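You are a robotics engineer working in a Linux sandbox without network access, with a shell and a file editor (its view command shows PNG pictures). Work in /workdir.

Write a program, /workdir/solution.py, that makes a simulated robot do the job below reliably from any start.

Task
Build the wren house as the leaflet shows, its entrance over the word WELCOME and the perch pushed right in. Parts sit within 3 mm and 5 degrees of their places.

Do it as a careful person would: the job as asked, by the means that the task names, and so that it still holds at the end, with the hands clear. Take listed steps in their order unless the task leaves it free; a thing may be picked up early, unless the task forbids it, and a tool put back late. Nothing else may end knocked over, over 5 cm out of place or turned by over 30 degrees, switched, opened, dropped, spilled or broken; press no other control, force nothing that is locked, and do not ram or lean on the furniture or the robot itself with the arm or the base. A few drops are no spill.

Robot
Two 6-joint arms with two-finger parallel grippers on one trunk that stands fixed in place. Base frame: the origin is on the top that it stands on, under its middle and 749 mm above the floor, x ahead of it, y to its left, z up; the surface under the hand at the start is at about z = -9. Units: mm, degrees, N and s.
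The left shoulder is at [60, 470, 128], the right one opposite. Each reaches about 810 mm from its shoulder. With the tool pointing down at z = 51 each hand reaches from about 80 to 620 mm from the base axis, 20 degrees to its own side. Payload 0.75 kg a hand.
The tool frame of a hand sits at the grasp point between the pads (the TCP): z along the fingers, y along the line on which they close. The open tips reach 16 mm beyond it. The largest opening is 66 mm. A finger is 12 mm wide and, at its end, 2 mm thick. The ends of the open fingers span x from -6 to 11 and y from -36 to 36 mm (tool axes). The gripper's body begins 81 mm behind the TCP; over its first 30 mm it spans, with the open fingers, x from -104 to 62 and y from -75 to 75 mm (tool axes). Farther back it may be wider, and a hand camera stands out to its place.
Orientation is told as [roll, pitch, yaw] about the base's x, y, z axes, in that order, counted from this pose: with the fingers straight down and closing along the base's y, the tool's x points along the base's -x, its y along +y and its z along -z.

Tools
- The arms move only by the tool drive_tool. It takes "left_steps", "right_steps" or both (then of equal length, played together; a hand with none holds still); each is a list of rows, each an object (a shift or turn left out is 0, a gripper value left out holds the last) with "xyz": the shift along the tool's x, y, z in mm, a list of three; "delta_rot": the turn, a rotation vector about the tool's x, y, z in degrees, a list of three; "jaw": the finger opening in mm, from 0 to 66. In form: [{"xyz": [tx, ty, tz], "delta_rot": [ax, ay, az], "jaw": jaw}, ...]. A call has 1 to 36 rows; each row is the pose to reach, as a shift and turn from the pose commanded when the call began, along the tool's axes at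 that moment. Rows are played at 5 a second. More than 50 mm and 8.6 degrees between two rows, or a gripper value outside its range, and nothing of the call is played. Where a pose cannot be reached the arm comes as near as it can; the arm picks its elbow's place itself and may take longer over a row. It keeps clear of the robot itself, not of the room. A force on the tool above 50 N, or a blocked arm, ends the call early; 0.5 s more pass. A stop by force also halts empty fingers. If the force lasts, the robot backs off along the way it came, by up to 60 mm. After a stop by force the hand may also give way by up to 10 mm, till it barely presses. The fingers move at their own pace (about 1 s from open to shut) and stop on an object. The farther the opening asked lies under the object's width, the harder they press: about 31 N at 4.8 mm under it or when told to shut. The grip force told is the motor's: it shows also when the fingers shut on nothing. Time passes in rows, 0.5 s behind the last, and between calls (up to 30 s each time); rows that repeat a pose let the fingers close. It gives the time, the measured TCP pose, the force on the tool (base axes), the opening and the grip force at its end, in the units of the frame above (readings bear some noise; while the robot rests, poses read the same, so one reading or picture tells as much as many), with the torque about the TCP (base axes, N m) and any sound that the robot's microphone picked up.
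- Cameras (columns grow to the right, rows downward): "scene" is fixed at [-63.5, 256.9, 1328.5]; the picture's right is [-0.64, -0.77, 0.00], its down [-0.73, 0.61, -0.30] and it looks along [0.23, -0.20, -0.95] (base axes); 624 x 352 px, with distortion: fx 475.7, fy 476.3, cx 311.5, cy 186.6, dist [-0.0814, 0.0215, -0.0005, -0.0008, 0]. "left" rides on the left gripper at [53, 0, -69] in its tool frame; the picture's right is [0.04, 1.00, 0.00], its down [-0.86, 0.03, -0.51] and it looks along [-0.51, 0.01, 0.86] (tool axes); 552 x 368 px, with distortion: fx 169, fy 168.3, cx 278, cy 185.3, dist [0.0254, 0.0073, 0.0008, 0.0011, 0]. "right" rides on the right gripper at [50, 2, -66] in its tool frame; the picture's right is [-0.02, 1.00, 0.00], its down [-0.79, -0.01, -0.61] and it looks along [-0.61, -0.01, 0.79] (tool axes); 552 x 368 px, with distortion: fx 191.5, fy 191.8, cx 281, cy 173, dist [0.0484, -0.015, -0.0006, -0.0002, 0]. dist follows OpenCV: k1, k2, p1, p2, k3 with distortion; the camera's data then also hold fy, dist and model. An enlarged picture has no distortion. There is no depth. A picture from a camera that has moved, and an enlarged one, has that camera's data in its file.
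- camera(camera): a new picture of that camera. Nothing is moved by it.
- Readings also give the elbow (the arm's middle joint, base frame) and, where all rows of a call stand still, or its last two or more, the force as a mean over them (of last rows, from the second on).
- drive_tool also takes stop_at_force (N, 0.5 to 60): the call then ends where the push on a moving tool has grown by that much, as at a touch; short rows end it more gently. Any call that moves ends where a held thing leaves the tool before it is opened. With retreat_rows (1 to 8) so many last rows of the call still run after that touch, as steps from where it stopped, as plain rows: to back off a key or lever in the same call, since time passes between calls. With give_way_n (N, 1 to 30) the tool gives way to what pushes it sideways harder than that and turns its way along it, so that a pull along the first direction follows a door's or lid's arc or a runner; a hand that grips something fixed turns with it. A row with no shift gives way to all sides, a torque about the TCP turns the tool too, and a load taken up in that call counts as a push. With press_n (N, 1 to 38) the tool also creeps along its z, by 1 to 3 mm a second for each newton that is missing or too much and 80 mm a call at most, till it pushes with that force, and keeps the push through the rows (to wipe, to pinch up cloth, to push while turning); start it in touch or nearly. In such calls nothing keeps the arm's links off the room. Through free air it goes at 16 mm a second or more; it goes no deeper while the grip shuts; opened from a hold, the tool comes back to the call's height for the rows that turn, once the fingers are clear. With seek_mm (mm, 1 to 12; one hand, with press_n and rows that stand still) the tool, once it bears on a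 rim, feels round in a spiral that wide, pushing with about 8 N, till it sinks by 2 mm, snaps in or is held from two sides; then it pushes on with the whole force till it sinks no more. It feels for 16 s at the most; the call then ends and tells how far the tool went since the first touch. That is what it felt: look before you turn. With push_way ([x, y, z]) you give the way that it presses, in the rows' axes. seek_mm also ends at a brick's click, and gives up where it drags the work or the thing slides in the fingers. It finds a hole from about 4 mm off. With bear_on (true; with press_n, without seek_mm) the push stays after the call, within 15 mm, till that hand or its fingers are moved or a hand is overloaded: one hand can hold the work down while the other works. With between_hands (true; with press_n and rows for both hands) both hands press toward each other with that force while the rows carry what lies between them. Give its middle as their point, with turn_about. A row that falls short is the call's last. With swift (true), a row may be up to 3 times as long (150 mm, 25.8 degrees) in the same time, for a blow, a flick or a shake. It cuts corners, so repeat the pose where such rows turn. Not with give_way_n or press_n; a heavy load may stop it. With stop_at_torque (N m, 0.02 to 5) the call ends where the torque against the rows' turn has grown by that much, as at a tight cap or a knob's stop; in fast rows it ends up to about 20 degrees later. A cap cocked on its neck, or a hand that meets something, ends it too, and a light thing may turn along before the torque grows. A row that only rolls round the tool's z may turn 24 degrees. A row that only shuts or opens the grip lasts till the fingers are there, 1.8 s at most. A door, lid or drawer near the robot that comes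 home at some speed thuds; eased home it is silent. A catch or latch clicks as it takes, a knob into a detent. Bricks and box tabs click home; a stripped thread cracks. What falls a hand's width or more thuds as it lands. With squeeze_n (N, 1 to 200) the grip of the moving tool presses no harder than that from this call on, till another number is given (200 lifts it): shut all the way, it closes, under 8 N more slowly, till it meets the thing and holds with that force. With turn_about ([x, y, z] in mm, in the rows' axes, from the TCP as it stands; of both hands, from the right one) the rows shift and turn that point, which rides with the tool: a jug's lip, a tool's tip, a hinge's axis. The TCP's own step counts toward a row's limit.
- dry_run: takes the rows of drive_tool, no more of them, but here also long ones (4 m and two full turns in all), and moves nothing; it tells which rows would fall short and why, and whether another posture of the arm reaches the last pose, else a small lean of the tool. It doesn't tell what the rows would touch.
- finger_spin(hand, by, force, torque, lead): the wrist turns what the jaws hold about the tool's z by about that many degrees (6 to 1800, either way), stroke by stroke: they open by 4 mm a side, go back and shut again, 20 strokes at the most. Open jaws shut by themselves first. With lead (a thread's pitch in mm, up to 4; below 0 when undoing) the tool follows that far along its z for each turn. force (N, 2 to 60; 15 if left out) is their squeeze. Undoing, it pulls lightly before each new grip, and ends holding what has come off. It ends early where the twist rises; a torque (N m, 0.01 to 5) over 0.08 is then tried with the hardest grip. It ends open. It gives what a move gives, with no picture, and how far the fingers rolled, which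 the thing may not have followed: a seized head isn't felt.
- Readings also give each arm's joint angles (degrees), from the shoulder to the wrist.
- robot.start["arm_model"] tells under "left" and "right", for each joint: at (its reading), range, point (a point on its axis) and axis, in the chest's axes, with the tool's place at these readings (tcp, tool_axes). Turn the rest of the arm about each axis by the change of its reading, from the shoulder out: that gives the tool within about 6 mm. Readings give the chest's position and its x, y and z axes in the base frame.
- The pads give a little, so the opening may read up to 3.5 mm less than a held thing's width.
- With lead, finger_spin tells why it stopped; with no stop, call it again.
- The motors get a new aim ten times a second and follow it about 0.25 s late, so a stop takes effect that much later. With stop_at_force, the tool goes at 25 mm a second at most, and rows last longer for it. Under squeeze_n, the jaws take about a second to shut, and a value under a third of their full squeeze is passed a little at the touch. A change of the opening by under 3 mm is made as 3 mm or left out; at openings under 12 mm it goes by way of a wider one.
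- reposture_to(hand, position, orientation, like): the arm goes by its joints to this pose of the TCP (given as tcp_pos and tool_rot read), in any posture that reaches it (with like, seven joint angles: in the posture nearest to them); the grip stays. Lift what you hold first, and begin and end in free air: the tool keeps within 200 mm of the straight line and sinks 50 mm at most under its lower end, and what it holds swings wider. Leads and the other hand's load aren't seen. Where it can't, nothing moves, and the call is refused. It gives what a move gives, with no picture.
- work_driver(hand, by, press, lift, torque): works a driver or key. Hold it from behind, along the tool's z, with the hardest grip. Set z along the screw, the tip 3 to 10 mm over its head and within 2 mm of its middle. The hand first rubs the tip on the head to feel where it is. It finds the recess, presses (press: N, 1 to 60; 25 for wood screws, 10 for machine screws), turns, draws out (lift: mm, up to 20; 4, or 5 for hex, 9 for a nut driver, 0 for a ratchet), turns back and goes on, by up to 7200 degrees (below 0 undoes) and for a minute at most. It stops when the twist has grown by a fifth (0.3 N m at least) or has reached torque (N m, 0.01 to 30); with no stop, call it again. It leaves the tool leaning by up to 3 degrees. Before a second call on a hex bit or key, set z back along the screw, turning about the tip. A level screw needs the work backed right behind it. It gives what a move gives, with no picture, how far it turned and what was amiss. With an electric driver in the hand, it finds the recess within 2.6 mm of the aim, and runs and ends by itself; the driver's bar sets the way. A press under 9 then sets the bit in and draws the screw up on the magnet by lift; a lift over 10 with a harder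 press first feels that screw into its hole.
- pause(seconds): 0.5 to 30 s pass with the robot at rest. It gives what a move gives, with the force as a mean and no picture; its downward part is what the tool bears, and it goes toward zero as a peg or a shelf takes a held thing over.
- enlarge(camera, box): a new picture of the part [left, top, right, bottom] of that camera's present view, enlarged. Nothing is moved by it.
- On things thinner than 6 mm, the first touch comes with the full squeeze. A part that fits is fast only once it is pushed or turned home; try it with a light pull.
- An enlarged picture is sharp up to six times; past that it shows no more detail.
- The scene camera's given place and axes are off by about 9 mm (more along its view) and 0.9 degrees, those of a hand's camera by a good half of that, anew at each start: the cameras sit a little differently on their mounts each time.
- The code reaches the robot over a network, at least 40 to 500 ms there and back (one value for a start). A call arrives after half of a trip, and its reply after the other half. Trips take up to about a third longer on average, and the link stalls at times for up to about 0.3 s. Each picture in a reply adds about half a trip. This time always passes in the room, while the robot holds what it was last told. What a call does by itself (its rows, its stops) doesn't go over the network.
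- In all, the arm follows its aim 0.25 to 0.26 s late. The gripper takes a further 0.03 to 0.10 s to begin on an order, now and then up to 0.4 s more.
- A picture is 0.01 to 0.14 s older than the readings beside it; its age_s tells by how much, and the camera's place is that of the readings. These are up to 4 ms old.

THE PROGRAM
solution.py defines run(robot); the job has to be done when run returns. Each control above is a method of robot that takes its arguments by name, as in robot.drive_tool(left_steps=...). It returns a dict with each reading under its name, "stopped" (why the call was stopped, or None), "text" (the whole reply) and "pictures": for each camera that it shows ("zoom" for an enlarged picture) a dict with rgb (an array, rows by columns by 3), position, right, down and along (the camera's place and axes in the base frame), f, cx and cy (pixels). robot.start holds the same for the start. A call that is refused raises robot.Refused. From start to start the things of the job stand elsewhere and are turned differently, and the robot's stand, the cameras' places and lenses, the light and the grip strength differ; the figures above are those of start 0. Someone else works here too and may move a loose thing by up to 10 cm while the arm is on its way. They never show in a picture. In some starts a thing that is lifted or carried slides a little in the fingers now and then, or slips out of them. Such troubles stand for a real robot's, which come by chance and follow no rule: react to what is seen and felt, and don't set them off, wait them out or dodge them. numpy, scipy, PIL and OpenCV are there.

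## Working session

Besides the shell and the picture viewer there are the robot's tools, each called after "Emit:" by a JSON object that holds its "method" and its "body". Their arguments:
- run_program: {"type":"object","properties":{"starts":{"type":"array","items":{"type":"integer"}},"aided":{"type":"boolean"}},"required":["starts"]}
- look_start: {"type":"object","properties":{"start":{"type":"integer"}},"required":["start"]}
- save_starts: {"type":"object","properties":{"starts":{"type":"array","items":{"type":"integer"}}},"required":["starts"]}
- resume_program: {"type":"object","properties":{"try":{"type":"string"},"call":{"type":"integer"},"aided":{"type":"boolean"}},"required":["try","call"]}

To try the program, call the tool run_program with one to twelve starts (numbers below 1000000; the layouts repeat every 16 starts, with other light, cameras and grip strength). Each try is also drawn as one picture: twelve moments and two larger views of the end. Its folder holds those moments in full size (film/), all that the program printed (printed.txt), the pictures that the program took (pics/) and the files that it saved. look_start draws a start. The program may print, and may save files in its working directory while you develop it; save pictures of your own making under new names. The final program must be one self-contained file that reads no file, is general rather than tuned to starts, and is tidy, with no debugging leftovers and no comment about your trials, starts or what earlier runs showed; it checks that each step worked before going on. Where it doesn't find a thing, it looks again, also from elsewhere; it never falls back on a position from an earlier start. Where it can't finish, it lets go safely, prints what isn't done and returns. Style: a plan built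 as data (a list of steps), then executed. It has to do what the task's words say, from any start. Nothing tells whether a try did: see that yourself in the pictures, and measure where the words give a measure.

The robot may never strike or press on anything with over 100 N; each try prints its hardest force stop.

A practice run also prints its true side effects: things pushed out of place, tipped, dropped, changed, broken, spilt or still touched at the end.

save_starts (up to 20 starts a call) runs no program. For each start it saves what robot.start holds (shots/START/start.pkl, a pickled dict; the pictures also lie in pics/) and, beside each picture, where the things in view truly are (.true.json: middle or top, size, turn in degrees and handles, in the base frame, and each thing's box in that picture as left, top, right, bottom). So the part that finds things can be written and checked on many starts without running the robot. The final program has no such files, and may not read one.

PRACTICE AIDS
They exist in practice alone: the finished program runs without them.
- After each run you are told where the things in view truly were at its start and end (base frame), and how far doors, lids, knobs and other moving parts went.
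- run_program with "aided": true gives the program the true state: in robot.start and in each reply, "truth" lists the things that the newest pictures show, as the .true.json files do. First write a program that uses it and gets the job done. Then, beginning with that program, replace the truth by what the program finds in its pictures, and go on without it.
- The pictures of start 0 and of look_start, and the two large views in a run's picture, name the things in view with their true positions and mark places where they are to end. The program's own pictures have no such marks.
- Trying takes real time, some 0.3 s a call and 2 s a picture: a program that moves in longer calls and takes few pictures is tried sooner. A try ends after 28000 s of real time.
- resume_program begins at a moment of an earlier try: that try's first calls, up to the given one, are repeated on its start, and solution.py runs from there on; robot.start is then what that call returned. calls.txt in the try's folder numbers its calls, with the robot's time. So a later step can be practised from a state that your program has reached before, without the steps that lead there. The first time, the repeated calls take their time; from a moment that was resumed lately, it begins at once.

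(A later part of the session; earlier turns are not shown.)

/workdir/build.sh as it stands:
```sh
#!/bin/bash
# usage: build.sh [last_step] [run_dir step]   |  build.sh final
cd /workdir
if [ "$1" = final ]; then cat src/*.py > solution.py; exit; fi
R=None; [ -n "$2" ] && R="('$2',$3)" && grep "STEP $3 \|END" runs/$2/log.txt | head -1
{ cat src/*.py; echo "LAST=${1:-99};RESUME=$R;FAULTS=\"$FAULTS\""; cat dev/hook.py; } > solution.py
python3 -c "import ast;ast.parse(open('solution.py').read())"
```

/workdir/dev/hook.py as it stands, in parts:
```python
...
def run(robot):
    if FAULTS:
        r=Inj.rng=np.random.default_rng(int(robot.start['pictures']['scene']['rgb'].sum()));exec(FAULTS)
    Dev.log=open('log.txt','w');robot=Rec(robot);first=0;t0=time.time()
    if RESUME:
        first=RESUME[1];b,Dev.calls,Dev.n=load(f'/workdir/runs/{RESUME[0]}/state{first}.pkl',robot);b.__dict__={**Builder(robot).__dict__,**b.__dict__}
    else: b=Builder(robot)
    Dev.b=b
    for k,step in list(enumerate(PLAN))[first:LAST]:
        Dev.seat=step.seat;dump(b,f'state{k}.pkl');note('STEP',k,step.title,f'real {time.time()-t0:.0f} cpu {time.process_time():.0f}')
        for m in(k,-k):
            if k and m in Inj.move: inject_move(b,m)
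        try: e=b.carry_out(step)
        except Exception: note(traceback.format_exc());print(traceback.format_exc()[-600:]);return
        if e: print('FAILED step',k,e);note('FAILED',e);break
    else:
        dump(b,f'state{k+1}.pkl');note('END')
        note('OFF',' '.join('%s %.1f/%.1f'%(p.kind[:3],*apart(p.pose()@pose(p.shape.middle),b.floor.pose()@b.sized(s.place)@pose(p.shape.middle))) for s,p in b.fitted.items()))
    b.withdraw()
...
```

```bash
cd /workdir && cat src/h_job.py
```

```text
# ---------------------------------------------------------------- the plan

@dataclass(eq=False)
class Seat:
    """Where a part goes, and how. Lengths are those of the kit at its nominal size."""
    kind: str
    place: np.ndarray                   # its pose when home, in the floor's frame
    hosts: tuple                        # the parts that take it, besides the floor
    lips: list                          # the points of it that go in first
    knobs: list                         # where to press to get each of these home
    way: tuple = ((16, 0), (7.5, 0))    # its stations on the way in: how far before home, and how far aside
    short: float = 0.                   # it is let go this far before home, where the fingers would be in the way
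    tilt: float = 0.                    # and it is held turned by this much about its own y till then
    leeway: float = 0.55                # how exactly it has to be lined up
    sense: int = -1                     # which way along its own z it goes in
    tight: bool = False                 # it takes a firm push, with the other hand behind the house


Step = namedtuple("Step", "title action seat")


def gable_seat(kind, end):
    return Seat(kind, shift(y=MIDDLE + end * HALF_SPAN) @ turn(z=90 + 90 * end), (), [(-30, 0, 0), (30, 0, 0)],
                [(0, 0, 112)] * 2, ((18, 0), (9.5, 0)))


def board_seat(side, height):
    """It comes down between the roof pegs, which centre it, and then goes against the grooves' higher, inner walls."""
    way = tuple((z - height, aside) for z, aside in ((100, 4), (88.7, 4), (88.7, -1.3), (82, -1.6)))
    return Seat("board", shift(54 * side, MIDDLE, height) @ turn(z=-90 * side), GABLES, [(-51, 0, 0), (51, 0, 0)],
                [(-20, 0, 40), (20, 0, 40)], way, 0 if height else 10)


def slat_seat(side, distance):
    upper = distance == UPPER_PEG
    return Seat("slat", shift(y=MIDDLE) @ on_slope(side, distance), GABLES, [(0, -HALF_SPAN, 0), (0, HALF_SPAN, 0)],
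                [(0, -38, 9), (0, 38, 9)], short=8 * upper, tilt=-9 * side * upper)


BEAM_SEAT = Seat("beam", shift(0, MIDDLE, 107) @ turn(z=90), GABLES, [(-56.5, 0, 5), (56.5, 0, 5)],
                 [(-45, 0, 30), (45, 0, 30)], ((19, -0.2), (7, -0.2), (1, -0.2)), leeway=0.4)
POT_SEAT = Seat("pot", shift(0, MIDDLE, 137), ("beam",), [(0, 0, 0)], [(0, 9, 36)])
PERCH_SEAT = Seat("perch", shift(0, MIDDLE - HALF_SPAN - 8, PERCH_HEIGHT) @ turn(x=-90), ("entrance gable",),
                  [(0, 0, TENON)], [(0, 0, -42)], ((19, 0), (11, 0)), leeway=0.5, sense=1, tight=True)

PLAN = [
    Step("find the parts", "survey", None),
    Step("lay the floor within reach of both hands", "lay_floor", None),
    Step("plain gable onto the back pegs", "fit", gable_seat("plain gable", 1)),
    Step("entrance gable onto the pegs over WELCOME", "fit", gable_seat("entrance gable", -1)),
    Step("first lower side board", "fit", board_seat(1, 0)),
    Step("second lower side board", "fit", board_seat(-1, 0)),
    Step("first upper side board", "fit", board_seat(-1, 40)),
    Step("second upper side board", "fit", board_seat(1, 40)),
    Step("ridge beam", "fit", BEAM_SEAT),
    Step("first lower roof slat", "fit", slat_seat(1, LOWER_PEG)),
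    Step("second lower roof slat", "fit", slat_seat(-1, LOWER_PEG)),
    Step("first upper roof slat", "fit", slat_seat(-1, UPPER_PEG)),
    Step("second upper roof slat", "fit", slat_seat(1, UPPER_PEG)),
    Step("chimney pot", "fit", POT_SEAT),
    Step("perch, pushed right in", "fit", PERCH_SEAT),
    Step("look the house over", "inspect", None),
]

# How a part is held: spots for the fingertips with their prices, the axes across and into it, its thickness
# there, the tool's leans (best first), and the turns about its middle that leave it the same.
Hold = namedtuple("Hold", "spots across down thickness leans twins")
LEANS, HALF_TURNS = (0, 10, -10, 20, -20, 30, -30, 40, -40), [rot(), rot(z=180), rot(x=180), rot(y=180)]
ANY_TURN = [rot(z=angle) for angle in range(0, 360, 30)]
GABLE_HOLD = Hold({(0, 0, 96): 0}, (0, 1, 0), (0, 0, -1), 16, LEANS, [rot()])
HOLDS = {"plain gable": GABLE_HOLD, "entrance gable": GABLE_HOLD,
         "board": Hold({(x, 0, 27): abs(x) / 11 for x in (0, 9, -9, 18, -18)}, (0, 1, 0), (0, 0, -1), 10, LEANS, HALF_TURNS),
         "beam": Hold({(0, 0, 15): 0}, (0, 1, 0), (0, 0, -1), 14, LEANS, HALF_TURNS[:2]),
         "slat": Hold({(0, y, z): abs(y) / 15 + z + 1.5 for y in (0, 12, -12) for z in (-1.5, 0.3, 2.8)}, (1, 0, 0), (0, 0, -1), 40,
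                      LEANS, HALF_TURNS),
         "pot": Hold({(0, 0, 16): 0}, (0, 1, 0), (0, 0, -1), 23, LEANS, ANY_TURN),
         "perch": Hold({(0, 1, -26): 0}, (1, 0, 0), (0, 1, 0), 12, (45, -45, 35, -35, 55, -55, 15, -15), ANY_TURN)}
Grasp = namedtuple("Grasp", "cost pilot part twin grip jaw seat_twin")
LEVEL_LEANS = (27, -27, 35, -35, 45, -45)      # for a level push close over the work top


def raised(tool, by):
    """A tool pose shifted as nearly upward as the pads allow."""
    return moved(tool, by * unit(UP - tool[2, 1] * tool[:3, 1]))


def tip_touches(leans):
    """Tool poses that touch the origin from behind with the leading corner of the fingertips."""
    return [turn(y=lean) @ pose(-FINGERTIP + (4.8 * np.sign(lean), 0, 0)) for lean in leans]


# Views of the first survey for the left hand: the spot looked at, the slant of the view and the roll about it.
SURVEY = [((300, 250), (0.3, -0.1), 20), ((420, 260), (0, -0.35), 90), ((430, 260), (-0.25, 0), 165),
          ((290, 260), (-0.3, -0.2), 130), ((430, 260), (0.5, 0), -10), ((370, 260), (0, 0.35), -85),
          ((230, 60), (0.1, -0.3), -20), ((380, 0), (0.45, -0.3), 30), ((370, 0), (0, -0.45), 100)]
SURVEY_BOX = (138, 20, 414, 204)
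HARDEST_PUSH, HOPELESS = 30., 60.


class Builder:
    """Carries out the steps of the plan."""

    def __init__(self, robot):
        self.world = World(robot)
        self.left, self.right = self.pilots = [Pilot(self.world, hand) for hand in self.world.hands]
        self.floor = self.free_ground = self.seat = self.backer = None
        self.fitted, self.lost, self.shunned, self.reckoned, self.tours = {}, [], [], [], 0

    def other(self, pilot):
        return self.right if pilot is self.left else self.left

    def sized(self, T):
        return pose(T[:3, 3] * self.world.scale(), T[:3, :3])

    def house(self):
        return [part.solid() for part in (self.floor, *self.fitted.values())]

    def twins(self, kind):
        middle = SHAPES[kind].middle * self.world.scale()
        return [pose(middle, R) @ pose(-middle) for R in HOLDS[kind].twins]

    # ---- finding things

    def park(self, pilot):
        pilot.travel(hand_pose((290, 500 * pilot.arm.sign, 230), (0, 0, -70 * pilot.arm.sign)))

    def tour(self):
        """Pictures of the whole work top, each time from somewhat other places."""
        pictures, change = [], 35 * bool(self.tours) * rot(z=137.5 * self.tours)[0]
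        self.tours += 1
        self.park(self.right)
        for pilot in self.pilots:
            mirror = np.array([1, pilot.arm.sign, 1])
            for spot, slant, roll in SURVEY:
                with suppress(Trouble):
                    pilot.travel(pilot.viewpoint(mirror * (change + (*spot, 20)), mirror * (*slant, -1), 300, roll * pilot.arm.sign))
                    pictures += [pilot.picture(), pilot.picture(box=SURVEY_BOX)]
            self.park(pilot)
        return pictures

    def survey(self, _):
        world, pictures = self.world, self.tour()
        if not world.parts:
            calibrate(world.belief, pictures[::2])
            for hand in world.hands:
                hand.cast = colour_cast([picture for picture in pictures[::2] if picture.hand is hand])
        missing = take_stock(world, pictures)
        if missing:
            raise Trouble("not found: " + ", ".join(missing))
        gables = [part for part in world.parts if part.kind in GABLES]
        max(gables, key=lambda gable: entrance_shows(world, pictures, gable)).kind = "entrance gable"
        self.floor = next(part for part in world.parts if part.kind == "floor")
        world.table = self.floor.pose()[2, 3] - FLOOR_THICKNESS * world.scale()
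        chart = Chart(pictures)
        world.fixtures += leaflet(chart, self.floor.pose()[:3, 3], world.table)
        self.free_ground = free_ground(chart, self.floor.solid(), world.table)

    def look(self, pilots, points, doubts):
        """Takes a picture of some points with each pilot and follows the doubted parts in them."""
        return self.world.track([pilot.picture(None if pilot is self.backer else points) for pilot in pilots], doubts)

    def check(self, pilots, part, doubt=1.):
        """Looks at a part and tells whether it shows."""
        return self.look(pilots, part.solid().outward(part.shape.hull), {part: doubt})[part] > 0.45

    def station(self, pilot, target, directions, distances, avoid=()):
        """Brings a camera to the first of these views that it can take with room to spare."""
        obstacles = pilot.obstacles() + list(avoid)
        for direction, distance in product(directions, distances):
            poses = [pilot.viewpoint(target, direction, distance, roll) for roll in range(0, 360, 20)]
            for T in sorted(poses, key=lambda T: pilot.length(pilot.arm.q, pilot.hand.joints_for(T))):
                q = pilot.hand.joints_for(T)
                if pilot.arm.room(q) > 4 and pilot.clearance(q, obstacles) >= pilot.MARGIN:
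                    return pilot.travel(T)
        raise Trouble(f"the {pilot.arm.side} hand finds no place to look from")

    def look_round(self, pilot, spot, slants, distance):
        pictures = []
        for slant in slants:
            with suppress(Trouble):
                self.station(pilot, spot, [(*slant, -1)], (distance, distance + 50))
                pictures += [pilot.picture(), pilot.picture(box=SURVEY_BOX)]
        return pictures

    def refind(self, part):
        """Looks for a part that isn't where it was believed: first nearby, then everywhere."""
        spot = np.r_[part.solid().middle[:2], 20]
        pilot = self.left if spot[1] > 0 else self.right
        self.stand_down()
        self.park(self.other(pilot))
        pictures = self.look_round(pilot, spot, [(0.35, 0), (0, 0.35), (-0.35, 0), (0, -0.35)], 290)
        for everywhere in (False, True):
            pictures += self.tour() if everywhere else []
            if pictures and (find_house if part.family()[1:] else find_again)(self.world, pictures, part):
                return
        raise Trouble(f"the {part.kind} is lost")

    # ---- taking things

    def grips(self, kind):
        hold = HOLDS[kind]
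        for (spot, price), lean, flip in product(hold.spots.items(), hold.leans, (1, -1)):
            across = flip * np.array(hold.across)
            tips = self.sized(pose(spot, np.c_[np.cross(across, hold.down), across, hold.down]))
            yield 0.1 * abs(abs(lean) - hold.leans[0]) + price, tips @ turn(y=lean) @ pose(-FINGERTIP)

    def awkwardness(self, pilot, tools, jaw, obstacles):
        """A price for joints near their limits and for tight places, at these tool poses."""
        joints = [pilot.hand.joints_for(T) for T in tools]
        room = min(map(pilot.arm.room, joints))
        if room < 0:
            return np.inf
        solids = [pilot.hand.solids(q, jaw) for q in joints]
        fingers = min(least_gap(s[:2], obstacles, 8.) for s in solids)
        body = min(least_gap(s[2:], obstacles, 16.) for s in solids)
        body = min([body] + [s[2].lowest() - self.world.table - RACK_HEIGHT for s in solids])
        strain = 0.25 * max(16 - room, 0) + 0.07 * max(60 - min(q[2] for q in joints), 0)
        return strain + 3 * max(2.5 - fingers, 0) + 0.3 * (8 - fingers) + 0.15 * (16 - body + max(8 - body, 0) ** 2)

    def grasps(self, pilot, parts, seat, direct):
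        """Ways for a hand to take one of the parts (if direct, also into the seat), with their prices."""
        def at_seat(grip):
            if not direct:
                return 1 + (RESTS[seat.kind][0] @ grip[:3, 2])[2]
            tools = [self.goal(seat, back) @ grip for back in (seat.short + 1, seat.way[0][0] / 2 + seat.short, seat.way[0][0] + 21)]
            camera_up, _, rise = tools[0][2, :3]
            stance = 10 + 10 * rise + seat.tight * (25 * (rise < -0.9) - 1.5 * camera_up)
            return self.awkwardness(pilot, tools, thickness + 5, house) + stance

        def at_rest(part, tool, jaw):
            ground = min(part.solid().lowest(), self.world.table + TRAY_HEIGHT)
            scrape = ground + 0.5 - Solid(FINGERS[1], tool).lowest()
            failed = sum(sum(apart(tool, T)) < 12 for T in self.shunned)
            return self.awkwardness(pilot, [raised(tool, up) for up in (0, 25, 60)], jaw, around[part]) + 5 * max(scrape, 0) + 6 * failed

        thickness, twins, best = HOLDS[seat.kind].thickness * self.world.scale(), self.twins(seat.kind), np.inf
        house, around = pilot.obstacles(parts, other_arm=False), {part: pilot.obstacles([part], other_arm=False) for part in parts}
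        for cost, grip in sorted(self.grips(seat.kind), key=lambda g: g[0]):
            if cost > best:
                return
            fitting, seat_twin = min(((at_seat(twin @ grip), twin) for twin in twins if (self.goal(seat) @ twin @ grip)[2, 2] < 0),
                                     key=lambda f: f[0])
            for part, twin, spare in product(parts, twins, (20, 12, 7)):
                tool = part.pose() @ twin @ grip
                if abs(tool[2, 1]) < (0.27 if part.kind in ROUND else 0.7) and tool[2, 2] < -0.5 and cost + fitting + 20 / spare < best:
                    total = cost + fitting + 20 / spare + min(at_rest(part, tool, thickness + spare), HOPELESS)
                    best = min(best, total)
                    yield Grasp(total, pilot, part, twin, grip, thickness + spare, seat_twin)

    def choose(self, seat, direct=True):
        parts = [part for part in self.world.parts if part.kind == seat.kind and part.bearer is None]
        parts = [part for part in parts if least_gap([part.solid()], self.house(), 10.) < 10] or parts
        grasps = [grasp for pilot in self.pilots for grasp in self.grasps(pilot, parts, seat, direct)]
        if not grasps:
            self.lost += parts[:1]
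            raise Trouble(f"no hand can take the {seat.kind} as it lies")
        return min(grasps, key=lambda grasp: grasp.cost)

    def pick(self, grasp):
        pilot, part = grasp.pilot, grasp.part
        if grasp.cost >= HOPELESS:
            self.lost.append(part)
            raise Trouble(f"no hand can get at the {part.kind}")
        self.take(pilot, part, grasp.twin @ grasp.grip, grasp.jaw, HOLDS[part.kind].thickness * self.world.scale())
        part.put(pilot.hand, part.local() @ grasp.twin @ inv(grasp.seat_twin), GRIPPED, pose(FINGERTIP))
        pilot.slide(raised(pilot.hand.pose(), 45))
        return pilot, part

    def take(self, pilot, part, grip, jaw, thickness):
< truncated lines 272-407 >
...points, {self.floor: shove, part: slip})
        if shown[self.floor] < 0.45 and not self.backer:
            self.lost.append(self.floor)
            raise Trouble("the house doesn't show where it should")
        if shown[part] < 0.4:
            raise Trouble(f"the {part.kind} doesn't show where it should")

    def post_watcher(self, pilot, seat, tools):
        """Brings the other hand to where it sees the seat and is out of the way of the tool at these poses."""
        self.stand_down()
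        watcher, side = self.other(pilot), np.sign(seat.place[0, 3] + 0.1)
        directions = [(-side * slant, -watcher.arm.sign, -0.5) for slant in (0.25, 0, -0.25)]
        if seat.tight:
            directions = [(x, y, z) for z in (-0.8, -1.3, -2) for y in (0.4, 0.2, 0) for x in (1, -1)] + directions
        self.station(watcher, apply(self.goal(seat, seat.way[1][0] + 4), np.mean(seat.lips, 0)), directions @ self.floor.pose()[:3, :3].T,
                     (230, 270, 320), [solid for T in tools for solid in pilot.hand.solids(pilot.joints(T), 40)])

    def poke(self, pilots, T, touches, jaw, but):
        """The hand and tool pose that best touch T's origin in one of these ways, coming along its z."""
        def cost(option):
            pilot, tool = option
            tools = [moved(tool, -T[:3, 2] * back) for back in (0, 25)]
            return self.awkwardness(pilot, tools, jaw, obstacles) - 10 * tool[:3, 2] @ T[:3, 2] + 3 * tool[2, 2]

        obstacles = pilots[0].obstacles(but, other_arm=False)
        best = min(((pilot, T @ turn(z=roll) @ touch) for pilot in pilots for roll in range(0, 360, 30) for touch in touches), key=cost)
        if cost(best) > 20:
            raise Trouble("there is no room for the fingers")
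        return best

    def back_up(self, backer):
        """Sets a hand's fingertips against the back of the house, opposite the perch."""
        wall = self.floor.pose() @ self.sized(shift(0, MIDDLE + HALF_SPAN + 8, PERCH_HEIGHT) @ turn(x=90))
        _, tool = self.poke([backer], wall @ shift(z=-3), tip_touches(LEVEL_LEANS), 50, [])
        self.stand_down()
        backer.travel(moved(tool, -wall[:3, 2] * 30))
        backer.arm.grip(50)
        backer.slide(tool, 4)
        self.backer = backer

    def stand_down(self):
        backer, self.backer = self.backer, None
        if backer:
            backer.slide(moved(backer.hand.pose(), self.floor.pose()[:3, 1] * 35))

    def enter(self, pilot, part, seat, way, offset):
        """Lines a part up, with an offset, and takes it through the stations of a way; tells whether it went."""
        def tool(back, aside):
            return self.goal(seat, back, aside) @ pose(offset) @ inv(part.local())

        axes, lip = self.goal(seat)[:3, :3], apply(part.local(), np.mean(seat.lips, 0) * self.world.scale())
        for _ in range(4):
            before = pilot.arm.aim
            pilot.approach(tool(*way[0]), lip, -seat.sense * axes[:, 2], seat.leeway, axes[:, 1])
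            if pilot.arm.aim is before:
                break
            self.watch(part, seat, 0.15)
        for (_, was), (back, aside) in zip(way, way[1:]):
            if aside != was:
                pilot.slide(tool(back, aside), 3)
            pilot.advance(tool(back + (aside != was), aside), lip, seat.sense * axes[:, 2])
            self.watch(part, seat, 0.5, 2.)
            lips = self.lips(part, seat)
            if seat.tight and abs(lips[:, :2]).max() < 1.5:
                self.pinch(pilot, part, seat)
            elif self.to_go(part, seat) > back + 2.5 and self.slant(part, seat) < 2.5 and abs(lips[:, :2]).max() < 1.5:
                pilot.press(tool(max(self.to_go(part, seat) - 5, seat.short - 1), aside), axes, 1)
                self.watch(part, seat, 0.5, 2.)
            if self.to_go(part, seat) > back + 2.5 or self.slant(part, seat) > 3.5 or lips[:, 1].max() > aside + 3.5:
                return False
        return True

    def pinch(self, pilot, part, seat):
        """Both hands press toward each other, harder whenever the part stands still, till it is home or the fingers slip."""
        def tip():
            return apply(arm.fk(arm.q), FINGERTIP)

        arm, backer, axis = pilot.arm, self.backer.arm, seat.sense * self.goal(seat)[:3, 2]
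        line, stand, knob = arm.fk(arm.q), backer.q, np.array(seat.knobs[0]) * self.world.scale()
        way = np.clip(np.linalg.solve(arm.jacobian(arm.q, tip()), np.r_[axis, 0, 0, 0]) / 0.03, -1, 1)
        force, most, reach = 4., HARDEST_PUSH, tip() @ axis + self.to_go(part, seat)
        arm.trim = backer.trim = 0.
        for _ in range(30):
            before, stray = self.to_go(part, seat), tip() - apply(line, FINGERTIP)
            line, on_rim = moved(line, axis * (axis @ stray)), before > TENON - 0.7 and force > 12
            if force > most or on_rim or tip() @ axis + before > reach + 14 or np.linalg.norm(np.cross(stray, axis)) > 7:
                break
            backer.lean(stand, -force * axis)
            arm.lean(arm.ik(line), force * axis, way)
            self.watch(part, seat, 1., 1., [pilot])
            if not pilot.load():
                off = apply(self.goal(seat, self.to_go(part, seat)), knob) - apply(part.pose(), knob)
                line = moved(line, tip() + off - apply(line, FINGERTIP))
            if self.to_go(part, seat) < 0.7:
                most = min(most, force + 2.5)
            force += 2.5 * (before - self.to_go(part, seat) < 1)
        for share in (0.35, 0.5, 1.):
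            arm.relax(share)
            backer.relax(share)

    def draw_out(self, pilot, part, seat):
        lips = self.lips(part, seat)
        if abs(lips[:, :2]).max() < 25:
            way = max(seat.way[0][0] + 8 - lips[:, 2].min(), 0)
            pilot.slide(moved(pilot.hand.pose(), -seat.sense * self.goal(seat)[:3, 2] * way))

    def insert(self, pilot, part, seat):
        """Takes a held part into its seat."""
        first, aside = seat.way[0]
        self.post_watcher(pilot, seat, [self.goal(seat, back) @ inv(part.local()) for back in (0, first + 21)])
        pilot.travel(self.goal(seat, first + 18, aside) @ inv(part.local()), 30)
        self.watch(part, seat, 1.)
        offset = np.zeros(3)
        for tries in range(8):
            pilot.slide(self.goal(seat, first + 6, aside) @ inv(part.local()), 6)
            self.watch(part, seat, 0.3, 1. + bool(tries))
            if seat.tight:
                self.back_up(self.other(pilot))
                self.watch(part, seat, 0.1, 2.)
            if self.enter(pilot, part, seat, [(back, min(wide, 1) if tries % 2 else wide) for back, wide in seat.way], offset):
                break
            sunk = -self.lips(part, seat)[:, 2] @ (seat.lips - np.mean(seat.lips, 0))
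            offset = 0.4 * seat.leeway * np.sqrt(tries) * rot(z=137.5 * tries)[1] + (seat.kind == "board") * np.clip(sunk / 200, -0.6, 0.6)
            self.draw_out(pilot, part, seat)
        else:
            raise Trouble(f"the {part.kind} won't go in")
        for effort in range(3):
            if seat.tight or self.to_go(part, seat) < seat.short * 1.3 + 1.2 or self.slant(part, seat) > 10:
                break
            pilot.press(self.goal(seat, seat.short - 1 if seat.short else -1 - 2 * effort) @ inv(part.local()), self.goal(seat)[:3, :3], effort)
            self.watch(part, seat, 0.5, 2.)

    def settle(self, part, seat, back):
        """Believes a part in its seat, about so far before home."""
        part.put(self.floor, inv(self.floor.pose()) @ self.goal(seat, back), SEATED + back * np.array([0, 0, 1.3, 0.4, 0.4, 0]),
                 self.sized(seat.place))

    def let_go(self, pilot, part, seat):
        pilot.arm.relax()
        pilot.arm.grip(pilot.arm.width + 7)
        self.settle(part, seat, max(self.to_go(part, seat), 0) / (1 if seat.tight else 3))
        self.fitted[seat] = part
        pilot.slide(moved(pilot.hand.pose(), -seat.sense * self.goal(seat)[:3, 2] * 40))
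        self.appraise(pilot, part, seat)

    def appraise(self, pilot, part, seat):
        """Looks from two sides at a part that a hand has just left."""
        if self.backer:
            self.watch(part, seat, 0.3, 3.)
            self.post_watcher(pilot, seat, [])
        self.watch(part, seat, 0.3, 3.)

    def tamp(self, part, seat, effort):
        """Presses with shut fingers on the end of a part that isn't home."""
        knob = self.sized(pose(seat.knobs[self.lips(part, seat)[:, 2].argmax()], rot(x=90 - 90 * seat.sense)))
        pilots = [pilot for pilot in self.pilots if pilot is not self.backer]
        pilot, tool = self.poke(pilots, self.goal(seat) @ knob, tip_touches(LEVEL_LEANS[1::2] if seat.tight else LEANS[:5]), 0, [part])
        back = -seat.sense * self.goal(seat)[:3, 2]
        start = moved(tool, back * (self.to_go(part, seat) + 30))
        if seat.tight:
            self.back_up(self.other(pilot))
        else:
            self.post_watcher(pilot, seat, [tool, start])
        pilot.travel(start)
        pilot.arm.grip(0)
        pilot.slide(moved(tool, back * (self.to_go(part, seat) + 2 + 8 * seat.tight)), 6)
        if seat.tight:
            touch = inv(self.goal(seat) @ knob) @ tool
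            for gap in (5, 3):
                self.watch(part, seat, 0.3, 2.)
                T = pose(apply(part.pose(), knob[:3, 3]), (self.goal(seat) @ knob)[:3, :3]) @ touch
                pilot.approach(moved(T, back * gap), FINGERTIP, back, 0.8)
            pilot.advance(moved(T, -back * 2), FINGERTIP, -back)
            self.pinch(pilot, part, seat)
        else:
            pilot.press(moved(tool, -back * (1 + 2 * effort)), self.goal(seat)[:3, :3], effort)
        pilot.slide(start)
        pilot.arm.grip(10 if seat.tight else 40)
        self.settle(part, seat, max(self.to_go(part, seat), 0) / 2)
        self.appraise(pilot, part, seat)

    def drive_home(self, seat):
        """Sees to it that a part that has been let go sits right down; one that won't counts as loose again."""
        part = self.fitted[seat]
        for effort in range(3):
            if self.to_go(part, seat) < (1 if seat.tight else 1.3) or abs(self.lips(part, seat)[:, :2]).max() > 4:
                break
            self.tamp(part, seat, effort)
        if self.to_go(part, seat) > 2 or abs(self.lips(part, seat)[:, :2]).max() > 4:
            raise Trouble(f"the {part.kind} won't go home")

    def fit(self, seat):
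        if not self.fitted:
            self.seat = None
            self.lay_floor(None)
        self.seat = seat
        if seat not in self.fitted:
            grasp = self.choose(seat)
            interim = self.choose(seat, False) if grasp.cost > 18 else grasp
            if interim.cost < grasp.cost - 13:
                self.set_down(*self.pick(interim), [grasp.seat_twin @ grasp.grip])
                grasp = self.choose(seat)
            pilot, part = self.pick(grasp)
            self.insert(pilot, part, seat)
            self.let_go(pilot, part, seat)
        self.drive_home(seat)
        self.seat = None

    def look_over(self, doubts, slant):
        """Looks at the house with both hands, from across its corners."""
        self.stand_down()
        for pilot in self.pilots:
            directions = [(slant * k, -pilot.arm.sign, z) for z in (-0.6, -1.2) for k in (1, 0.7, 0.4, 0)] @ self.floor.pose()[:3, :3].T
            self.station(pilot, apply(self.floor.pose(), (0, MIDDLE, 70)), directions, (270, 320))
        return self.look(self.pilots, apply(self.floor.pose(), box(-85, 85, -100, 100, -10, 165)), doubts)

    def inspect(self, _):
        for slant in (0.7, -0.7):
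            self.look_over({self.floor: 3}, slant)
        for seat, part in self.fitted.items():
            if self.to_go(part, seat) > 2 and part.kind not in WALLS:
                self.drive_home(seat)
            middle = pose(part.shape.middle)
            mm, degrees = apart(part.pose() @ middle, self.floor.pose() @ self.sized(seat.place) @ middle)
            if mm > 3 or degrees > 5:
                raise Trouble(f"the {part.kind} sits {mm:.1f} mm and {degrees:.1f} degrees off")

    # ---- when something has gone wrong

    def reckon(self, part, seat):
        """Finds out what has become of a part that was let go, or fell, near its seat."""
        self.settle(part, seat, 4)
        shows = self.look_over({self.floor: 3, part: 1}, -0.7 * np.sign(seat.place[0, 3] + 0.1))[part] > 0.55
        stuck = seat in self.reckoned and self.to_go(part, seat) > 2 and not seat.tight
        self.reckoned.append(seat)
        if not shows or stuck or abs(self.lips(part, seat)[:, :2]).max() > 2.5:
            del self.fitted[seat]
            part.put(None, part.pose(), GRIPPED, pose(part.solid().middle))
            self.lost += [] if shows else [part]

    def recover(self):
        """Frees the hands, and finds again what has left the fingers or its place."""
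        seat, doubtful = self.seat, self.fitted.get(self.seat)
        for pilot in self.pilots:
            for part in pilot.load():
                pilot.arm.grip(0)
                if pilot.arm.width > 2.5:
                    if seat:
                        self.draw_out(pilot, part, seat)
                    self.set_down(pilot, part)
                    continue
                if seat and abs(self.lips(part, seat)[:, :2]).max() < 25:
                    self.settle(part, seat, 4)
                    doubtful = self.fitted[seat] = part
                else:
                    part.put(None, moved(part.pose(), UP * (self.world.table - part.solid().lowest())), RESTING)
                    self.lost.append(part)
                pilot.slide(raised(pilot.hand.pose(), 40))
                pilot.arm.grip(40)
        if doubtful:
            self.reckon(doubtful, seat)
        while self.lost:
            self.refind(self.lost[-1])
            self.lost.pop()

    def carry_out(self, step):
        """Does a step, trying again after trouble; tells what stood in the way if it can't be done."""
        for _ in range(10):
            try:
                self.recover()
                return getattr(self, step.action)(step.seat)
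            except (Trouble, self.world.robot.Refused) as trouble:
                obstacle = str(trouble)
        return obstacle

    def withdraw(self):
        for pilot in self.pilots:
            for part in pilot.load():
                with suppress(Trouble, self.world.robot.Refused):
                    self.set_down(pilot, part)
        for pilot in self.pilots:
            with suppress(Trouble, self.world.robot.Refused):
                self.stand_down()
                self.park(pilot)


def run(robot):
    builder = Builder(robot)
    for done, step in enumerate(PLAN):
        obstacle = builder.carry_out(step)
        if obstacle:
            print(f"Stopped: {obstacle}. Not done: " + "; ".join(step.title for step in PLAN[done:]))
            break
    builder.withdraw()
```

```bash
cd /workdir && sed -n 270,410p src/h_job.py
```

```text
    def take(self, pilot, part, grip, jaw, thickness):
        """Shuts a hand on a part, having seen at each stage that it is still there."""
        if least_gap(pilot.hand.solids(pilot.joints(raised(part.pose() @ grip, 40)), jaw), self.other(pilot).solids(), 50.) < 50:
            self.stand_down()
            self.park(self.other(pilot))
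        self.shunned.append(part.pose() @ grip)
        pilot.travel(raised(part.pose() @ grip, 55))
        pilot.arm.grip(max(jaw, 40))
        for up, doubt in ((55, 4), (27, 1), (0, 1)):
            before = part.pose()
            if not self.check([pilot], part, doubt):
                self.lost.append(part)
            if self.lost or sum(apart(before, part.pose())) > 4 + up / 5:
                pilot.slide(raised(pilot.hand.pose(), 60 - up))
                raise Trouble(f"the {part.kind} had been moved")
            if up == 55:
                pilot.arm.grip(jaw)
                pilot.slide(raised(part.pose() @ grip, 27))
            elif up:
                tool = part.pose() @ grip
                back = unit(delta(tool, raised(tool, 1))[:3])
                pilot.approach(raised(tool, up), FINGERTIP, back, 0.3 + (jaw - thickness) / 25)
                pilot.advance(tool, FINGERTIP, -back, 3)
        pilot.arm.relax()
        pilot.arm.grip(0)
        if not -4 < pilot.arm.width - thickness < 2.5:
            self.lost.append(part)
            pilot.arm.grip(jaw)
            pilot.slide(raised(pilot.hand.pose(), 60))
            raise Trouble(f"the fingers missed the {part.kind}")
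        self.shunned.pop()
        held = inv(pilot.hand.pose()) @ part.pose()
        error = delta(pose(FINGERTIP), held @ grip @ pose(FINGERTIP)) * (1, 0, 1, 0, 1, 0)
        part.put(pilot.hand, nudge(pose(FINGERTIP), error) @ pose(-FINGERTIP) @ inv(grip), GRIPPED, pose(FINGERTIP))
        for neighbour in self.world.parts:
            if neighbour.bearer is None:
                neighbour.loosen(2 * NUDGED)

    # ---- setting things down

    def elbow_room(self, part, T):
        """How far a part that lay at T would be from the racks and whatever else was on the work top at first."""
        cells = ((apply(T, part.shape.skin * self.world.scale()) - PLAN_CORNER)[:, :2] / Chart.STEP).astype(int)
        return self.free_ground[tuple(np.clip(cells, 0, np.array(self.free_ground.shape) - 1).T)].min()

    def lower(self, pilot, part, site):
        """Carries a part to a pose on the work top and lets go of it there."""
        pilot.travel(moved(site @ inv(part.local()), UP * 35), 20)
        self.check(self.pilots, part)
        pilot.slide(site @ inv(part.local()), 6)
        pilot.advance(moved(site @ inv(part.local()), -UP), FINGERTIP, -UP)
        pilot.arm.relax()
        pilot.arm.grip(pilot.arm.width + 18)
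        part.put(None, site, RESTING)
        pilot.slide(raised(pilot.hand.pose(), 60))
        if not self.check(self.pilots, part):
            self.lost.append(part)
            raise Trouble(f"the {part.kind} didn't stay where it was put")

    def set_down(self, pilot, part, grips=()):
        """Puts a held part on the nearest free spot of the work top at which it can be taken with the grips."""
        obstacles, sites = pilot.obstacles(other_arm=False), []
        for x, y, angle in product(range(130, 480, 30), range(-390, 391, 30), range(0, 360, 30)):
            solid = Solid(part.shape, pose((x, y, 0), rot(z=angle) @ RESTS[part.kind][0]), self.world.scale())
            site = moved(solid.T, UP * (self.world.table - solid.lowest()))
            if self.elbow_room(part, site) > 6:
                sites.append(site)
        for site in sorted(sites, key=lambda T: pilot.length(pilot.arm.q, pilot.hand.joints_for(T @ inv(part.local())))):
            tools = [raised(site @ grip, up) for grip in (inv(part.local()), *grips) for up in (0, 50)]
            if (least_gap([Solid(part.shape, site, self.world.scale())], obstacles, 25.) >= 25
                    and self.awkwardness(pilot, tools, pilot.arm.width + 18, obstacles) < 2):
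                self.stand_down()
                self.park(self.other(pilot))
                return self.lower(pilot, part, site)
        raise Trouble(f"there is no room to put the {part.kind} down")

    def floor_site(self):
        def cost(T):
            return 0.15 * abs(T[0, 3] - 255) + 0.1 * abs(T[1, 3]) + 0.2 * abs(heading(T)) - min(self.elbow_room(self.floor, T), 20)

        z = self.world.table + FLOOR_THICKNESS * self.world.scale()
        return min((pose((x, y, z), rot(z=angle)) for x in range(225, 340, 10) for y in range(-90, 91, 5)
                    for angle in range(-9, 10, 3)), key=cost)

    def peg_grasps(self, site):
        for pilot, (x, y), flip in product(self.pilots, FLOOR_PEGS, (1, -1)):
            across = flip * unit((x, y, 0))
            grip = self.sized(pose((x, y, 1.5), np.c_[np.cross(across, -UP), across, -UP])) @ pose(-FINGERTIP)
            tools = [moved(T @ grip, UP * up) for T in (self.floor.pose(), site) for up in (0, 60)]
            cost = self.awkwardness(pilot, tools, 24, pilot.obstacles([self.floor], other_arm=False)) + 0.2 * np.hypot(x, y)
            cost += pilot.length(pilot.hand.joints_for(tools[0]), pilot.hand.joints_for(tools[2])) / 200
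            yield Grasp(cost, pilot, self.floor, pose(), grip, 24, pose())

    def lay_floor(self, _):
        floor, site = self.floor, self.floor_site()
        for _ in range(3):
            if (np.array(apart(floor.pose(), site)) < (12, 6)).all() and floor.pose()[2, 2] > 0.9997:
                return
            grasp = min(self.peg_grasps(site), key=lambda grasp: grasp.cost)
            pilot, watcher = grasp.pilot, self.other(grasp.pilot)
            self.station(watcher, site[:3, 3], [(0, -watcher.arm.sign, -0.8)], (330, 380))
            self.take(pilot, floor, grasp.grip, grasp.jaw, 2 * PEG_RADIUS)
            pilot.slide(moved(pilot.hand.pose(), UP * 40))
            self.check(self.pilots, floor)
            self.lower(pilot, floor, site)
        raise Trouble("the floor didn't come to lie where it should")

    # ---- fitting parts

    def goal(self, seat, back=0., aside=0.):
        """A part's pose so far before home; it follows the play of the parts that take it."""
        T = self.floor.pose() @ self.sized(seat.place @ shift(z=-seat.sense * back))
        hosts = [(part.pose(), self.floor.pose() @ self.sized(s.place)) for s, part in self.fitted.items() if s.kind in seat.hosts]
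        if hosts:
            lips = apply(T, np.array(seat.lips) * self.world.scale())
            nearest = [min(hosts, key=lambda host: np.linalg.norm(host[0][:3, 3] - lip)) for lip in lips]
            there = np.array([apply(seen @ inv(meant), lip) for (seen, meant), lip in zip(nearest, lips)])
            spin = np.degrees(np.cross(unit(lips[-1] - lips[0]), unit(there[-1] - there[0])))
            T = nudge(T, np.r_[(there - lips).mean(0), spin])
        return T @ shift(y=aside) @ turn(y=seat.tilt * (back > 5))

    def lips(self, part, seat):
        """Where the points that go in first are against home, in the seat's axes; z counts backward."""
        points = np.array(seat.lips) * self.world.scale()
        return (apply(inv(self.goal(seat)) @ part.pose(), points) - points) * (1, 1, -seat.sense)

    def to_go(self, part, seat):
        return self.lips(part, seat)[:, 2].max() / self.world.scale()

    def slant(self, part, seat):
        return np.ptp(self.lips(part, seat)[:, 2])

    def watch(self, part, seat, slip=0.3, shove=1., pilots=None):
        """Looks with both hands at a part and its seat."""
        mouth = apply(self.goal(seat, seat.way[1][0] + 4), np.array(seat.lips)[:, None] + box(-25, 25, -25, 25, -20, 20))
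        points = np.vstack([part.solid().outward(part.shape.hull), *mouth])
        shown = self.look(pilots or self.pilots, points, {self.floor: shove, part: slip})
        if shown[self.floor] < 0.45 and not self.backer:
            self.lost.append(self.floor)
            raise Trouble("the house doesn't show where it should")
```

```bash
cd /workdir && cat src/c_arm.py src/g_plan.py; grep -n "Dev.step" dev/hook.py
```

```text
# ---------------------------------------------------------------- arms

class Trouble(Exception):
    """A step did not go as it should."""


def hand_pose(position, roll_pitch_yaw):
    return pose(position, Rotation.from_euler("xyz", roll_pitch_yaw, degrees=True).as_matrix() @ np.diag([-1., 1., -1.]))


class Arm:
    """One arm as its motors tell it: kinematics, the last readings, and moves that allow for joint friction."""

    LOW = np.array([-170., -95., 24., -165., 14., -170.])
    HIGH = np.array([170., 66., 165., 165., 121., 170.])
    UPPER, FORE, TOOL = np.array([59.55, 0., 300.]), 300., 199.7
    WEIGHTS = [(1, 8.8, (30, 0, 200)), (2, 7.8, (0, 0, 170)), (5, 9.8, (0, 0, 80))]      # link, newtons, where
    SAG = np.array([0., 0.12, 0.112, 0.65, 0.4, 0.])            # degrees that a joint yields for each N m of weight,
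    YIELD = np.array([0.85, 0.2, 0.2, 0.7, 0.5, 3.])            # and for each N m of a push
    SLACK = np.array([0.16, 0.25, 0.15, 0.12, 0.12, 0.18])      # a joint sticks till its aim is this far off,
    DRAG = np.array([0., 0.064, 0.075, 0.2, 0.35, 0.])          # and this much farther for each N m

    def __init__(self, robot, side):
        self.robot, self.side = robot, side
        self.sign = 1 if side == "left" else -1
        self.shoulder = np.array([60., 470. * self.sign, 128.])
        self.read(robot.start)
        self.aim, self.trim = self.q, 0.
        self.told_mount = inv(self.fk(self.q)) @ Picture(robot.start["pictures"][side]).frame

    def links(self, q):
        """The frames behind each of the six joints, and the tool's."""
        frames = [pose(self.shoulder, rot(z=q[0]))]
        for step in (turn(y=q[1]), pose(self.UPPER, rot(y=q[2])), pose((0, 0, self.FORE), rot(z=q[3])),
                     turn(y=q[4]), turn(z=q[5]), shift(z=self.TOOL)):
            frames.append(frames[-1] @ step)
        return frames

    def fk(self, q):
        return self.links(q)[-1]

    def jacobian(self, q, point):
        """Shift of a point on the tool, and the tool's turn, for one degree at each joint."""
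        frames = self.links(q)[:6]
        axes = np.array([T[:3, k] for T, k in zip(frames, (2, 1, 1, 2, 1, 2))])
        return np.c_[np.radians(np.cross(axes, point - np.array(frames)[:, :3, 3])), axes].T

    def ik(self, T):
        wrist = T[:3, 3] - self.TOOL * T[:3, 2] - self.shoulder
        upper, lean = np.linalg.norm(self.UPPER), np.arctan2(self.UPPER[0], self.UPPER[2])
        bend = np.arccos(np.clip((wrist @ wrist - upper ** 2 - self.FORE ** 2) / (2 * upper * self.FORE), -1, 1))
        rise = np.arctan2(np.hypot(*wrist[:2]), wrist[2])
        rise -= np.arctan2(self.FORE * np.sin(bend), upper + self.FORE * np.cos(bend))
        q = np.degrees([np.arctan2(wrist[1], wrist[0]), rise - lean, bend + lean])
        M = (rot(z=q[0]) @ rot(y=q[1] + q[2])).T @ T[:3, :3]
        return np.r_[q, np.degrees([np.arctan2(M[1, 2], M[0, 2]), np.arccos(np.clip(M[2, 2], -1, 1)),
                                    np.arctan2(M[2, 1], -M[2, 0])])]

    def lead(self, q, way=0., push=(0, 0, 0)):
        """The aim at which joints that move this way (-1, 1, or 0 for at rest) stand at q and push with a force."""
        def torques(link, force, where):
            return np.degrees(force @ self.jacobian(q, apply(frames[link], where))[:3]) * (np.arange(6) <= link) / 1000

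        frames = self.links(q)
        weight, load = sum(torques(link, (0, 0, newtons), where) for link, newtons, where in self.WEIGHTS), torques(6, push, FINGERTIP)
        return q + self.SAG * weight + self.YIELD * load + way * (self.SLACK + self.DRAG * abs(weight + load))

    def room(self, q):
        """Degrees left to the nearest joint limit."""
        return min((q - self.LOW).min(), (self.HIGH - q).min())

    def read(self, reply):
        self.q = self.ik(hand_pose(reply[self.side + "_tcp_pos"], reply[self.side + "_tool_rot"]))
        self.width, self.posture = reply[self.side + "_gripper_width"], list(reply[self.side + "_joint angles"])
        if reply.get("stopped") or "out of reach" in reply.get("text", ""):
            self.aim = self.lead(self.q)
            raise Trouble(f"the {self.side} arm " + (reply["stopped"] or "fell short"))

    def play(self, aims, jaw=None):
        """Plays joint aims, one a row."""
        for first in range(0, len(aims), 36):
            back, batch = inv(self.fk(self.aim)), aims[first:first + 36]
            rows = [dict(xyz=T[:3, 3].tolist(), delta_rot=rotvec(T).tolist()) for T in (back @ self.fk(q) for q in batch)]
            if jaw is not None:
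                rows[0]["jaw"] = float(np.clip(jaw, 0, 66))
            reply = self.robot.drive_tool(**{self.side + "_steps": rows})
            self.aim = batch[-1]
            self.read(reply)

    def hop(self, T):
        """Aims at a pose nearby outright, which lands more exactly than rows do."""
        if self.room(self.ik(T)) < -5:
            raise Trouble(f"a place is out of the {self.side} hand's reach")
        angles = Rotation.from_matrix(T[:3, :3] @ np.diag([-1., 1., -1.])).as_euler("xyz", degrees=True)
        try:
            reply = self.robot.reposture_to(hand=self.side, position=T[:3, 3].tolist(), orientation=angles.tolist(), like=self.posture)
        except self.robot.Refused:
            self.play(self.ramp([self.aim, self.ik(T)], 5))
        else:
            self.aim = self.ik(T)
            self.read(reply)

    def ramp(self, stops, stride):
        """Joint aims through the stops that begin and end gently, with at most stride mm between two."""
        fine = np.vstack([np.linspace(a, b, 12, endpoint=False) for a, b in zip(stops, stops[1:])] + [stops[-1]])
        frames = [self.fk(q) for q in fine]
        steps = np.array([apart(A, B) for A, B in zip(frames, frames[1:])]) / (stride, min(7.5, stride / 3))
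        way = np.r_[0, np.cumsum(steps.max(1) + 1e-9)]
        n = int(way[-1]) + 3
        paces = np.minimum(np.minimum((np.arange(n) + 1) / 2, (n - np.arange(n)) / 3.5), 1)
        return list(np.transpose([np.interp(np.cumsum(paces) / paces.sum() * way[-1], way, joint) for joint in fine.T]))

    def glide(self, path, stride):
        """Goes through joint positions, aiming past each by what the friction holds back."""
        stops = [self.aim]
        for before, q in zip([self.q] + list(path), path):
            stops += [self.lead(end, np.clip((q - before) / 0.1, -1, 1)) for end in (before, q)]
        self.play(self.ramp(stops, stride))

    def lean(self, q, force, way=0.):
        """Stands at q and pushes from there with a force; each call makes up for more of what the joints are off by."""
        self.trim = self.trim + 0.35 * (q - self.q)
        self.play(self.ramp([self.aim, self.lead(q, way, force) + self.trim + 0.4 * (q - self.q)], 5))

    def relax(self, share=1.):
        """Lets up on what the arm presses, by this share."""
        self.play(self.ramp([self.aim, self.aim + share * (self.lead(self.q) - self.aim)], 12))

    def grip(self, jaw):
        self.play([self.aim] * (3 + int(abs(jaw - self.width) / 12)), jaw)


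# ---------------------------------------------------------------- getting about

TRUNK = Shape(METAL, [np.vstack([ring(radius, z, 8) for z in (-20, top)]) for radius, top in ((60, 100), (35, 650))]).done()
SHOULDER = Shape(METAL, [np.vstack([ring(84, z, 12) for z in (-140, 50)])]).done()
LEAFLET = Shape(WHITE, [[(x, y, z) for x, z in ((0, 0), (125, 270), (200, 0)) for y in (-230, 230)]]).done()
RACK_HEIGHT, TRAY_HEIGHT = 22., 5.5
UP = np.array([0., 0., 1.])


def least_gap(movers, obstacles, limit):
    gap = limit
    for a, b in product(movers, obstacles):
        if np.linalg.norm(a.middle - b.middle) < a.radius + b.radius + gap:
            gap = min(gap, a.gaps(b.outward(b.shape.skin), limit).min(), b.gaps(a.outward(a.shape.skin), limit).min())
    return gap


class Pilot:
    """Moves one hand about without touching anything, and takes its pictures."""

    MARGIN = 14.

    def __init__(self, world, hand):
        self.world, self.hand, self.arm = world, hand, hand.arm
        self.view = Picture(world.robot.start["pictures"][self.arm.side])

    def load(self):
        return [part for part in self.world.parts if part.bearer is self.hand]

    def solids(self):
        return self.hand.solids(self.arm.q, self.arm.width)

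    def obstacles(self, but=(), other_arm=True):
        other = self.world.other(self.hand)
        solids = [part.solid() for part in self.world.parts if part.bearer is not self.hand and part not in but]
        return solids + self.world.fixtures + (other.solids(other.arm.q, other.arm.width) if other_arm else [])

    def clearance(self, q, obstacles):
        tool = self.hand.pose(q)
        movers = self.hand.solids(q, self.arm.width) + [Solid(p.shape, tool @ p.local(), self.world.scale()) for p in self.load()]
        lowest = min(solid.lowest() for solid in movers)
        return min(least_gap(movers, obstacles, self.MARGIN), lowest - self.world.table - RACK_HEIGHT)

    def length(self, a, b):
        return np.linalg.norm((a - b) * (9, 9, 7, 5, 5, 2.5))

    def route(self, goal):
        """Joint positions through which the hand gets to the goal with room to spare."""
        start, obstacles, random = self.arm.q, self.obstacles(), np.random.default_rng(0)
        ends = [(q, self.clearance(q, obstacles) - 1) for q in (start, goal)]

        def free(q, margin):
            return self.clearance(q, obstacles) >= min([margin] + [gap + margin * self.length(q, end) / 110 for end, gap in ends])

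        def aside(q, offset):
            return np.clip(self.arm.ik(moved(self.arm.fk(q), offset)), self.arm.LOW + 1, self.arm.HIGH - 1)

        paths = [[start, goal]]
        for up, down in product((15, 35, 60, 90, 130, 180), repeat=2):
            paths.append([start, aside(start, (0, 0, up)), aside(goal, (0, 0, down)), goal])
        for _ in range(300):
            a, b = (aside(q, (0, 0, random.uniform(10, 150))) for q in (start, goal))
            via = aside(a + (b - a) * random.uniform(0, 1, 2).repeat((5, 1)), random.normal((0, 0, 30), 70))
            paths.append([start, a, via, b, goal])
        paths.sort(key=lambda p: sum(map(self.length, p, p[1:])) + 40 * len(p))
        for margin, path in product((self.MARGIN, 6, 2), paths):
            stops = np.vstack([np.linspace(a, b, int(self.length(a, b) / 14) + 2) for a, b in zip(path, path[1:])])
            if all(free(q, margin) for q in random.permutation(stops)):
                return path[1:]
        raise Trouble(f"the {self.arm.side} hand finds no free way")

    def joints(self, T):
        q = self.hand.joints_for(T)
        if self.arm.room(q) < -3:
            raise Trouble(f"a place is out of the {self.arm.side} hand's reach")
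        return q

    def headroom(self, T):
        """The lowest place straight over T that has room to spare, or T itself if there is no way up."""
        obstacles, gaps = self.obstacles(), []
        for up in range(0, 181, 10):
            q = self.hand.joints_for(moved(T, UP * up))
            gaps.append(self.clearance(q, obstacles))
            if up and (self.arm.room(q) < 1 or gaps[-1] < min(gaps[0] - 1, 2)):
                break
            if gaps[-1] >= self.MARGIN:
                return moved(T, UP * up)
        return T

    def travel(self, T, stride=40.):
        self.slide(self.headroom(self.hand.pose()), 14)
        over = self.headroom(T)
        self.arm.glide(self.route(self.joints(over)), stride)
        self.arm.hop(self.arm.fk(self.arm.aim))
        if over[2, 3] > T[2, 3]:
            self.slide(T)

    def slide(self, T, stride=10.):
        """Goes to T in a straight line."""
        here = self.hand.pose()
        legs = int(np.ceil((sum(apart(here, T)) - 0.3) / 25))
        if legs:
            self.arm.glide([self.joints(nudge(here, delta(here, T) * (k + 1) / legs)) for k in range(legs)], stride)

    def approach(self, T, point, back, tolerance, side=(1, 0, 0)):
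        """Backs off and comes up to T, always the same way, till a point on the tool stops within the tolerance."""
        arm, at = self.arm, pose(point)
        goal, swing = arm.fk(self.joints(T)) @ at, unit(np.cross(UP, T[:3, 3] - arm.shoulder))
        away = 17 * back + swing * np.sign(swing @ (back + 0.2 * np.array(side))) * max(7 - 17 * abs(swing @ back), 0)
        weights = np.kron(np.eye(2), frame_along(back, 0).T) / np.c_[[1, 1, 3, 1.8, 1.8, 0.8]] / tolerance
        for done in range(9):
            miss = delta(arm.fk(arm.q) @ at, goal)
            off, turned = np.linalg.norm((weights @ miss).reshape(2, 3), axis=1) / (1 + 0.08 * done)
            if max(off, turned) < 1:
                break
            aim = nudge(arm.fk(arm.aim) @ at, miss * np.repeat((0.75 if off < 2 else 1, turned > 1), 3)) @ inv(at)
            arm.hop(moved(aim, away))
            arm.hop(aim)

    def advance(self, T, point, way, tries=2):
        """Shifts the tool, without turning it, till a point on it has come as far along a way as it would at T."""
        arm, goal = self.arm, apply(self.arm.fk(self.joints(T)), point)
        for _ in range(tries):
            miss = goal - apply(arm.fk(arm.q), point)
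            if miss @ way > 0.9:
                arm.hop(moved(arm.fk(arm.aim), miss))

    def press(self, T, axes, stir):
        """Goes for T although something may be in the way, then stirs by that many mm across the axes' z."""
        self.slide(T, 5)
        if stir:
            aim, angles = self.arm.fk(self.arm.aim), np.linspace(0, 4 * np.pi, 17)[1:]
            offsets = np.c_[np.cos(angles), np.sin(angles)] * np.minimum(1, 2 * np.sin(angles / 4))[:, None] @ axes[:, :2].T
            self.arm.play([self.arm.ik(moved(aim, (stir + 1.2) * offset)) for offset in offsets])

    def viewpoint(self, target, direction, distance, roll):
        """The tool pose at which the camera sees the target along a direction, clear of the fingers."""
        sight = self.hand.lens()[:3, :3] @ unit((0, -0.32, 1))
        R = frame_along(direction, roll) @ frame_along(sight, 0).T
        return pose(target - distance * unit(direction) - R @ self.hand.lens()[:3, 3], R)

    def picture(self, points=None, box=None):
        """A new picture, enlarged to a box or to the points of interest if there are any."""
        side, size = self.arm.side, self.view.size
        if points is not None:
            uv = np.clip(self.view.project(apply(inv(self.hand.camera()), points)), 0, size)
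            half = size / 2 * np.clip(((np.ptp(uv, axis=0) + 24) / size).max(), 0.2, 0.75)
            centre = np.clip((uv.min(0) + uv.max(0)) / 2, half, size - half)
            box = np.r_[centre - half, centre + half]
        if box is None:
            data = self.world.robot.camera(camera=side)["pictures"][side]
        else:
            data = self.world.robot.enlarge(camera=side, box=[int(edge) for edge in box])["pictures"]["zoom"]
        picture = Picture(data, self.hand, self.world.other(self.hand))
        self.arm.q = picture.q
        return picture
76:    if load and jaw is None and Dev.step in Inj.drop:
77:        n=Inj.drop[Dev.step]
79:            del Inj.drop[Dev.step];_play(a,aims[:n+1]);note('INJ drop at',load[0].solid().middle);a.grip(a.width+6);a.grip(0);raise Trouble('left the tool')
80:        Inj.drop[Dev.step]-=len(aims)
```

```bash
cd /workdir && sed -i 's/        Dev.seat=step.seat;dump(b/        Dev.seat=step.seat;Dev.step=k;dump(b/' dev/hook.py && FAULTS="Inj.drop={int(r.integers(9,13)):r.integers(5,30),13:r.integers(5,30),14:r.integers(5,45)};Inj.move={int(r.choice([1,2,3,4,5,6,7,8])),int(r.choice([9,10,13,14,-2,-3,-9,-13]))}" ./build.sh && grep -n "Dev.step=k" solution.py | cut -c1-80; df -h /workdir | tail -1; du -sh runs
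```

```text
2142:        Dev.seat=step.seat;Dev.step=k;dump(b,f'state{k}.pkl');note('STEP',k
/dev/vda        252G   15G   67G  19% /
13G	runs
```

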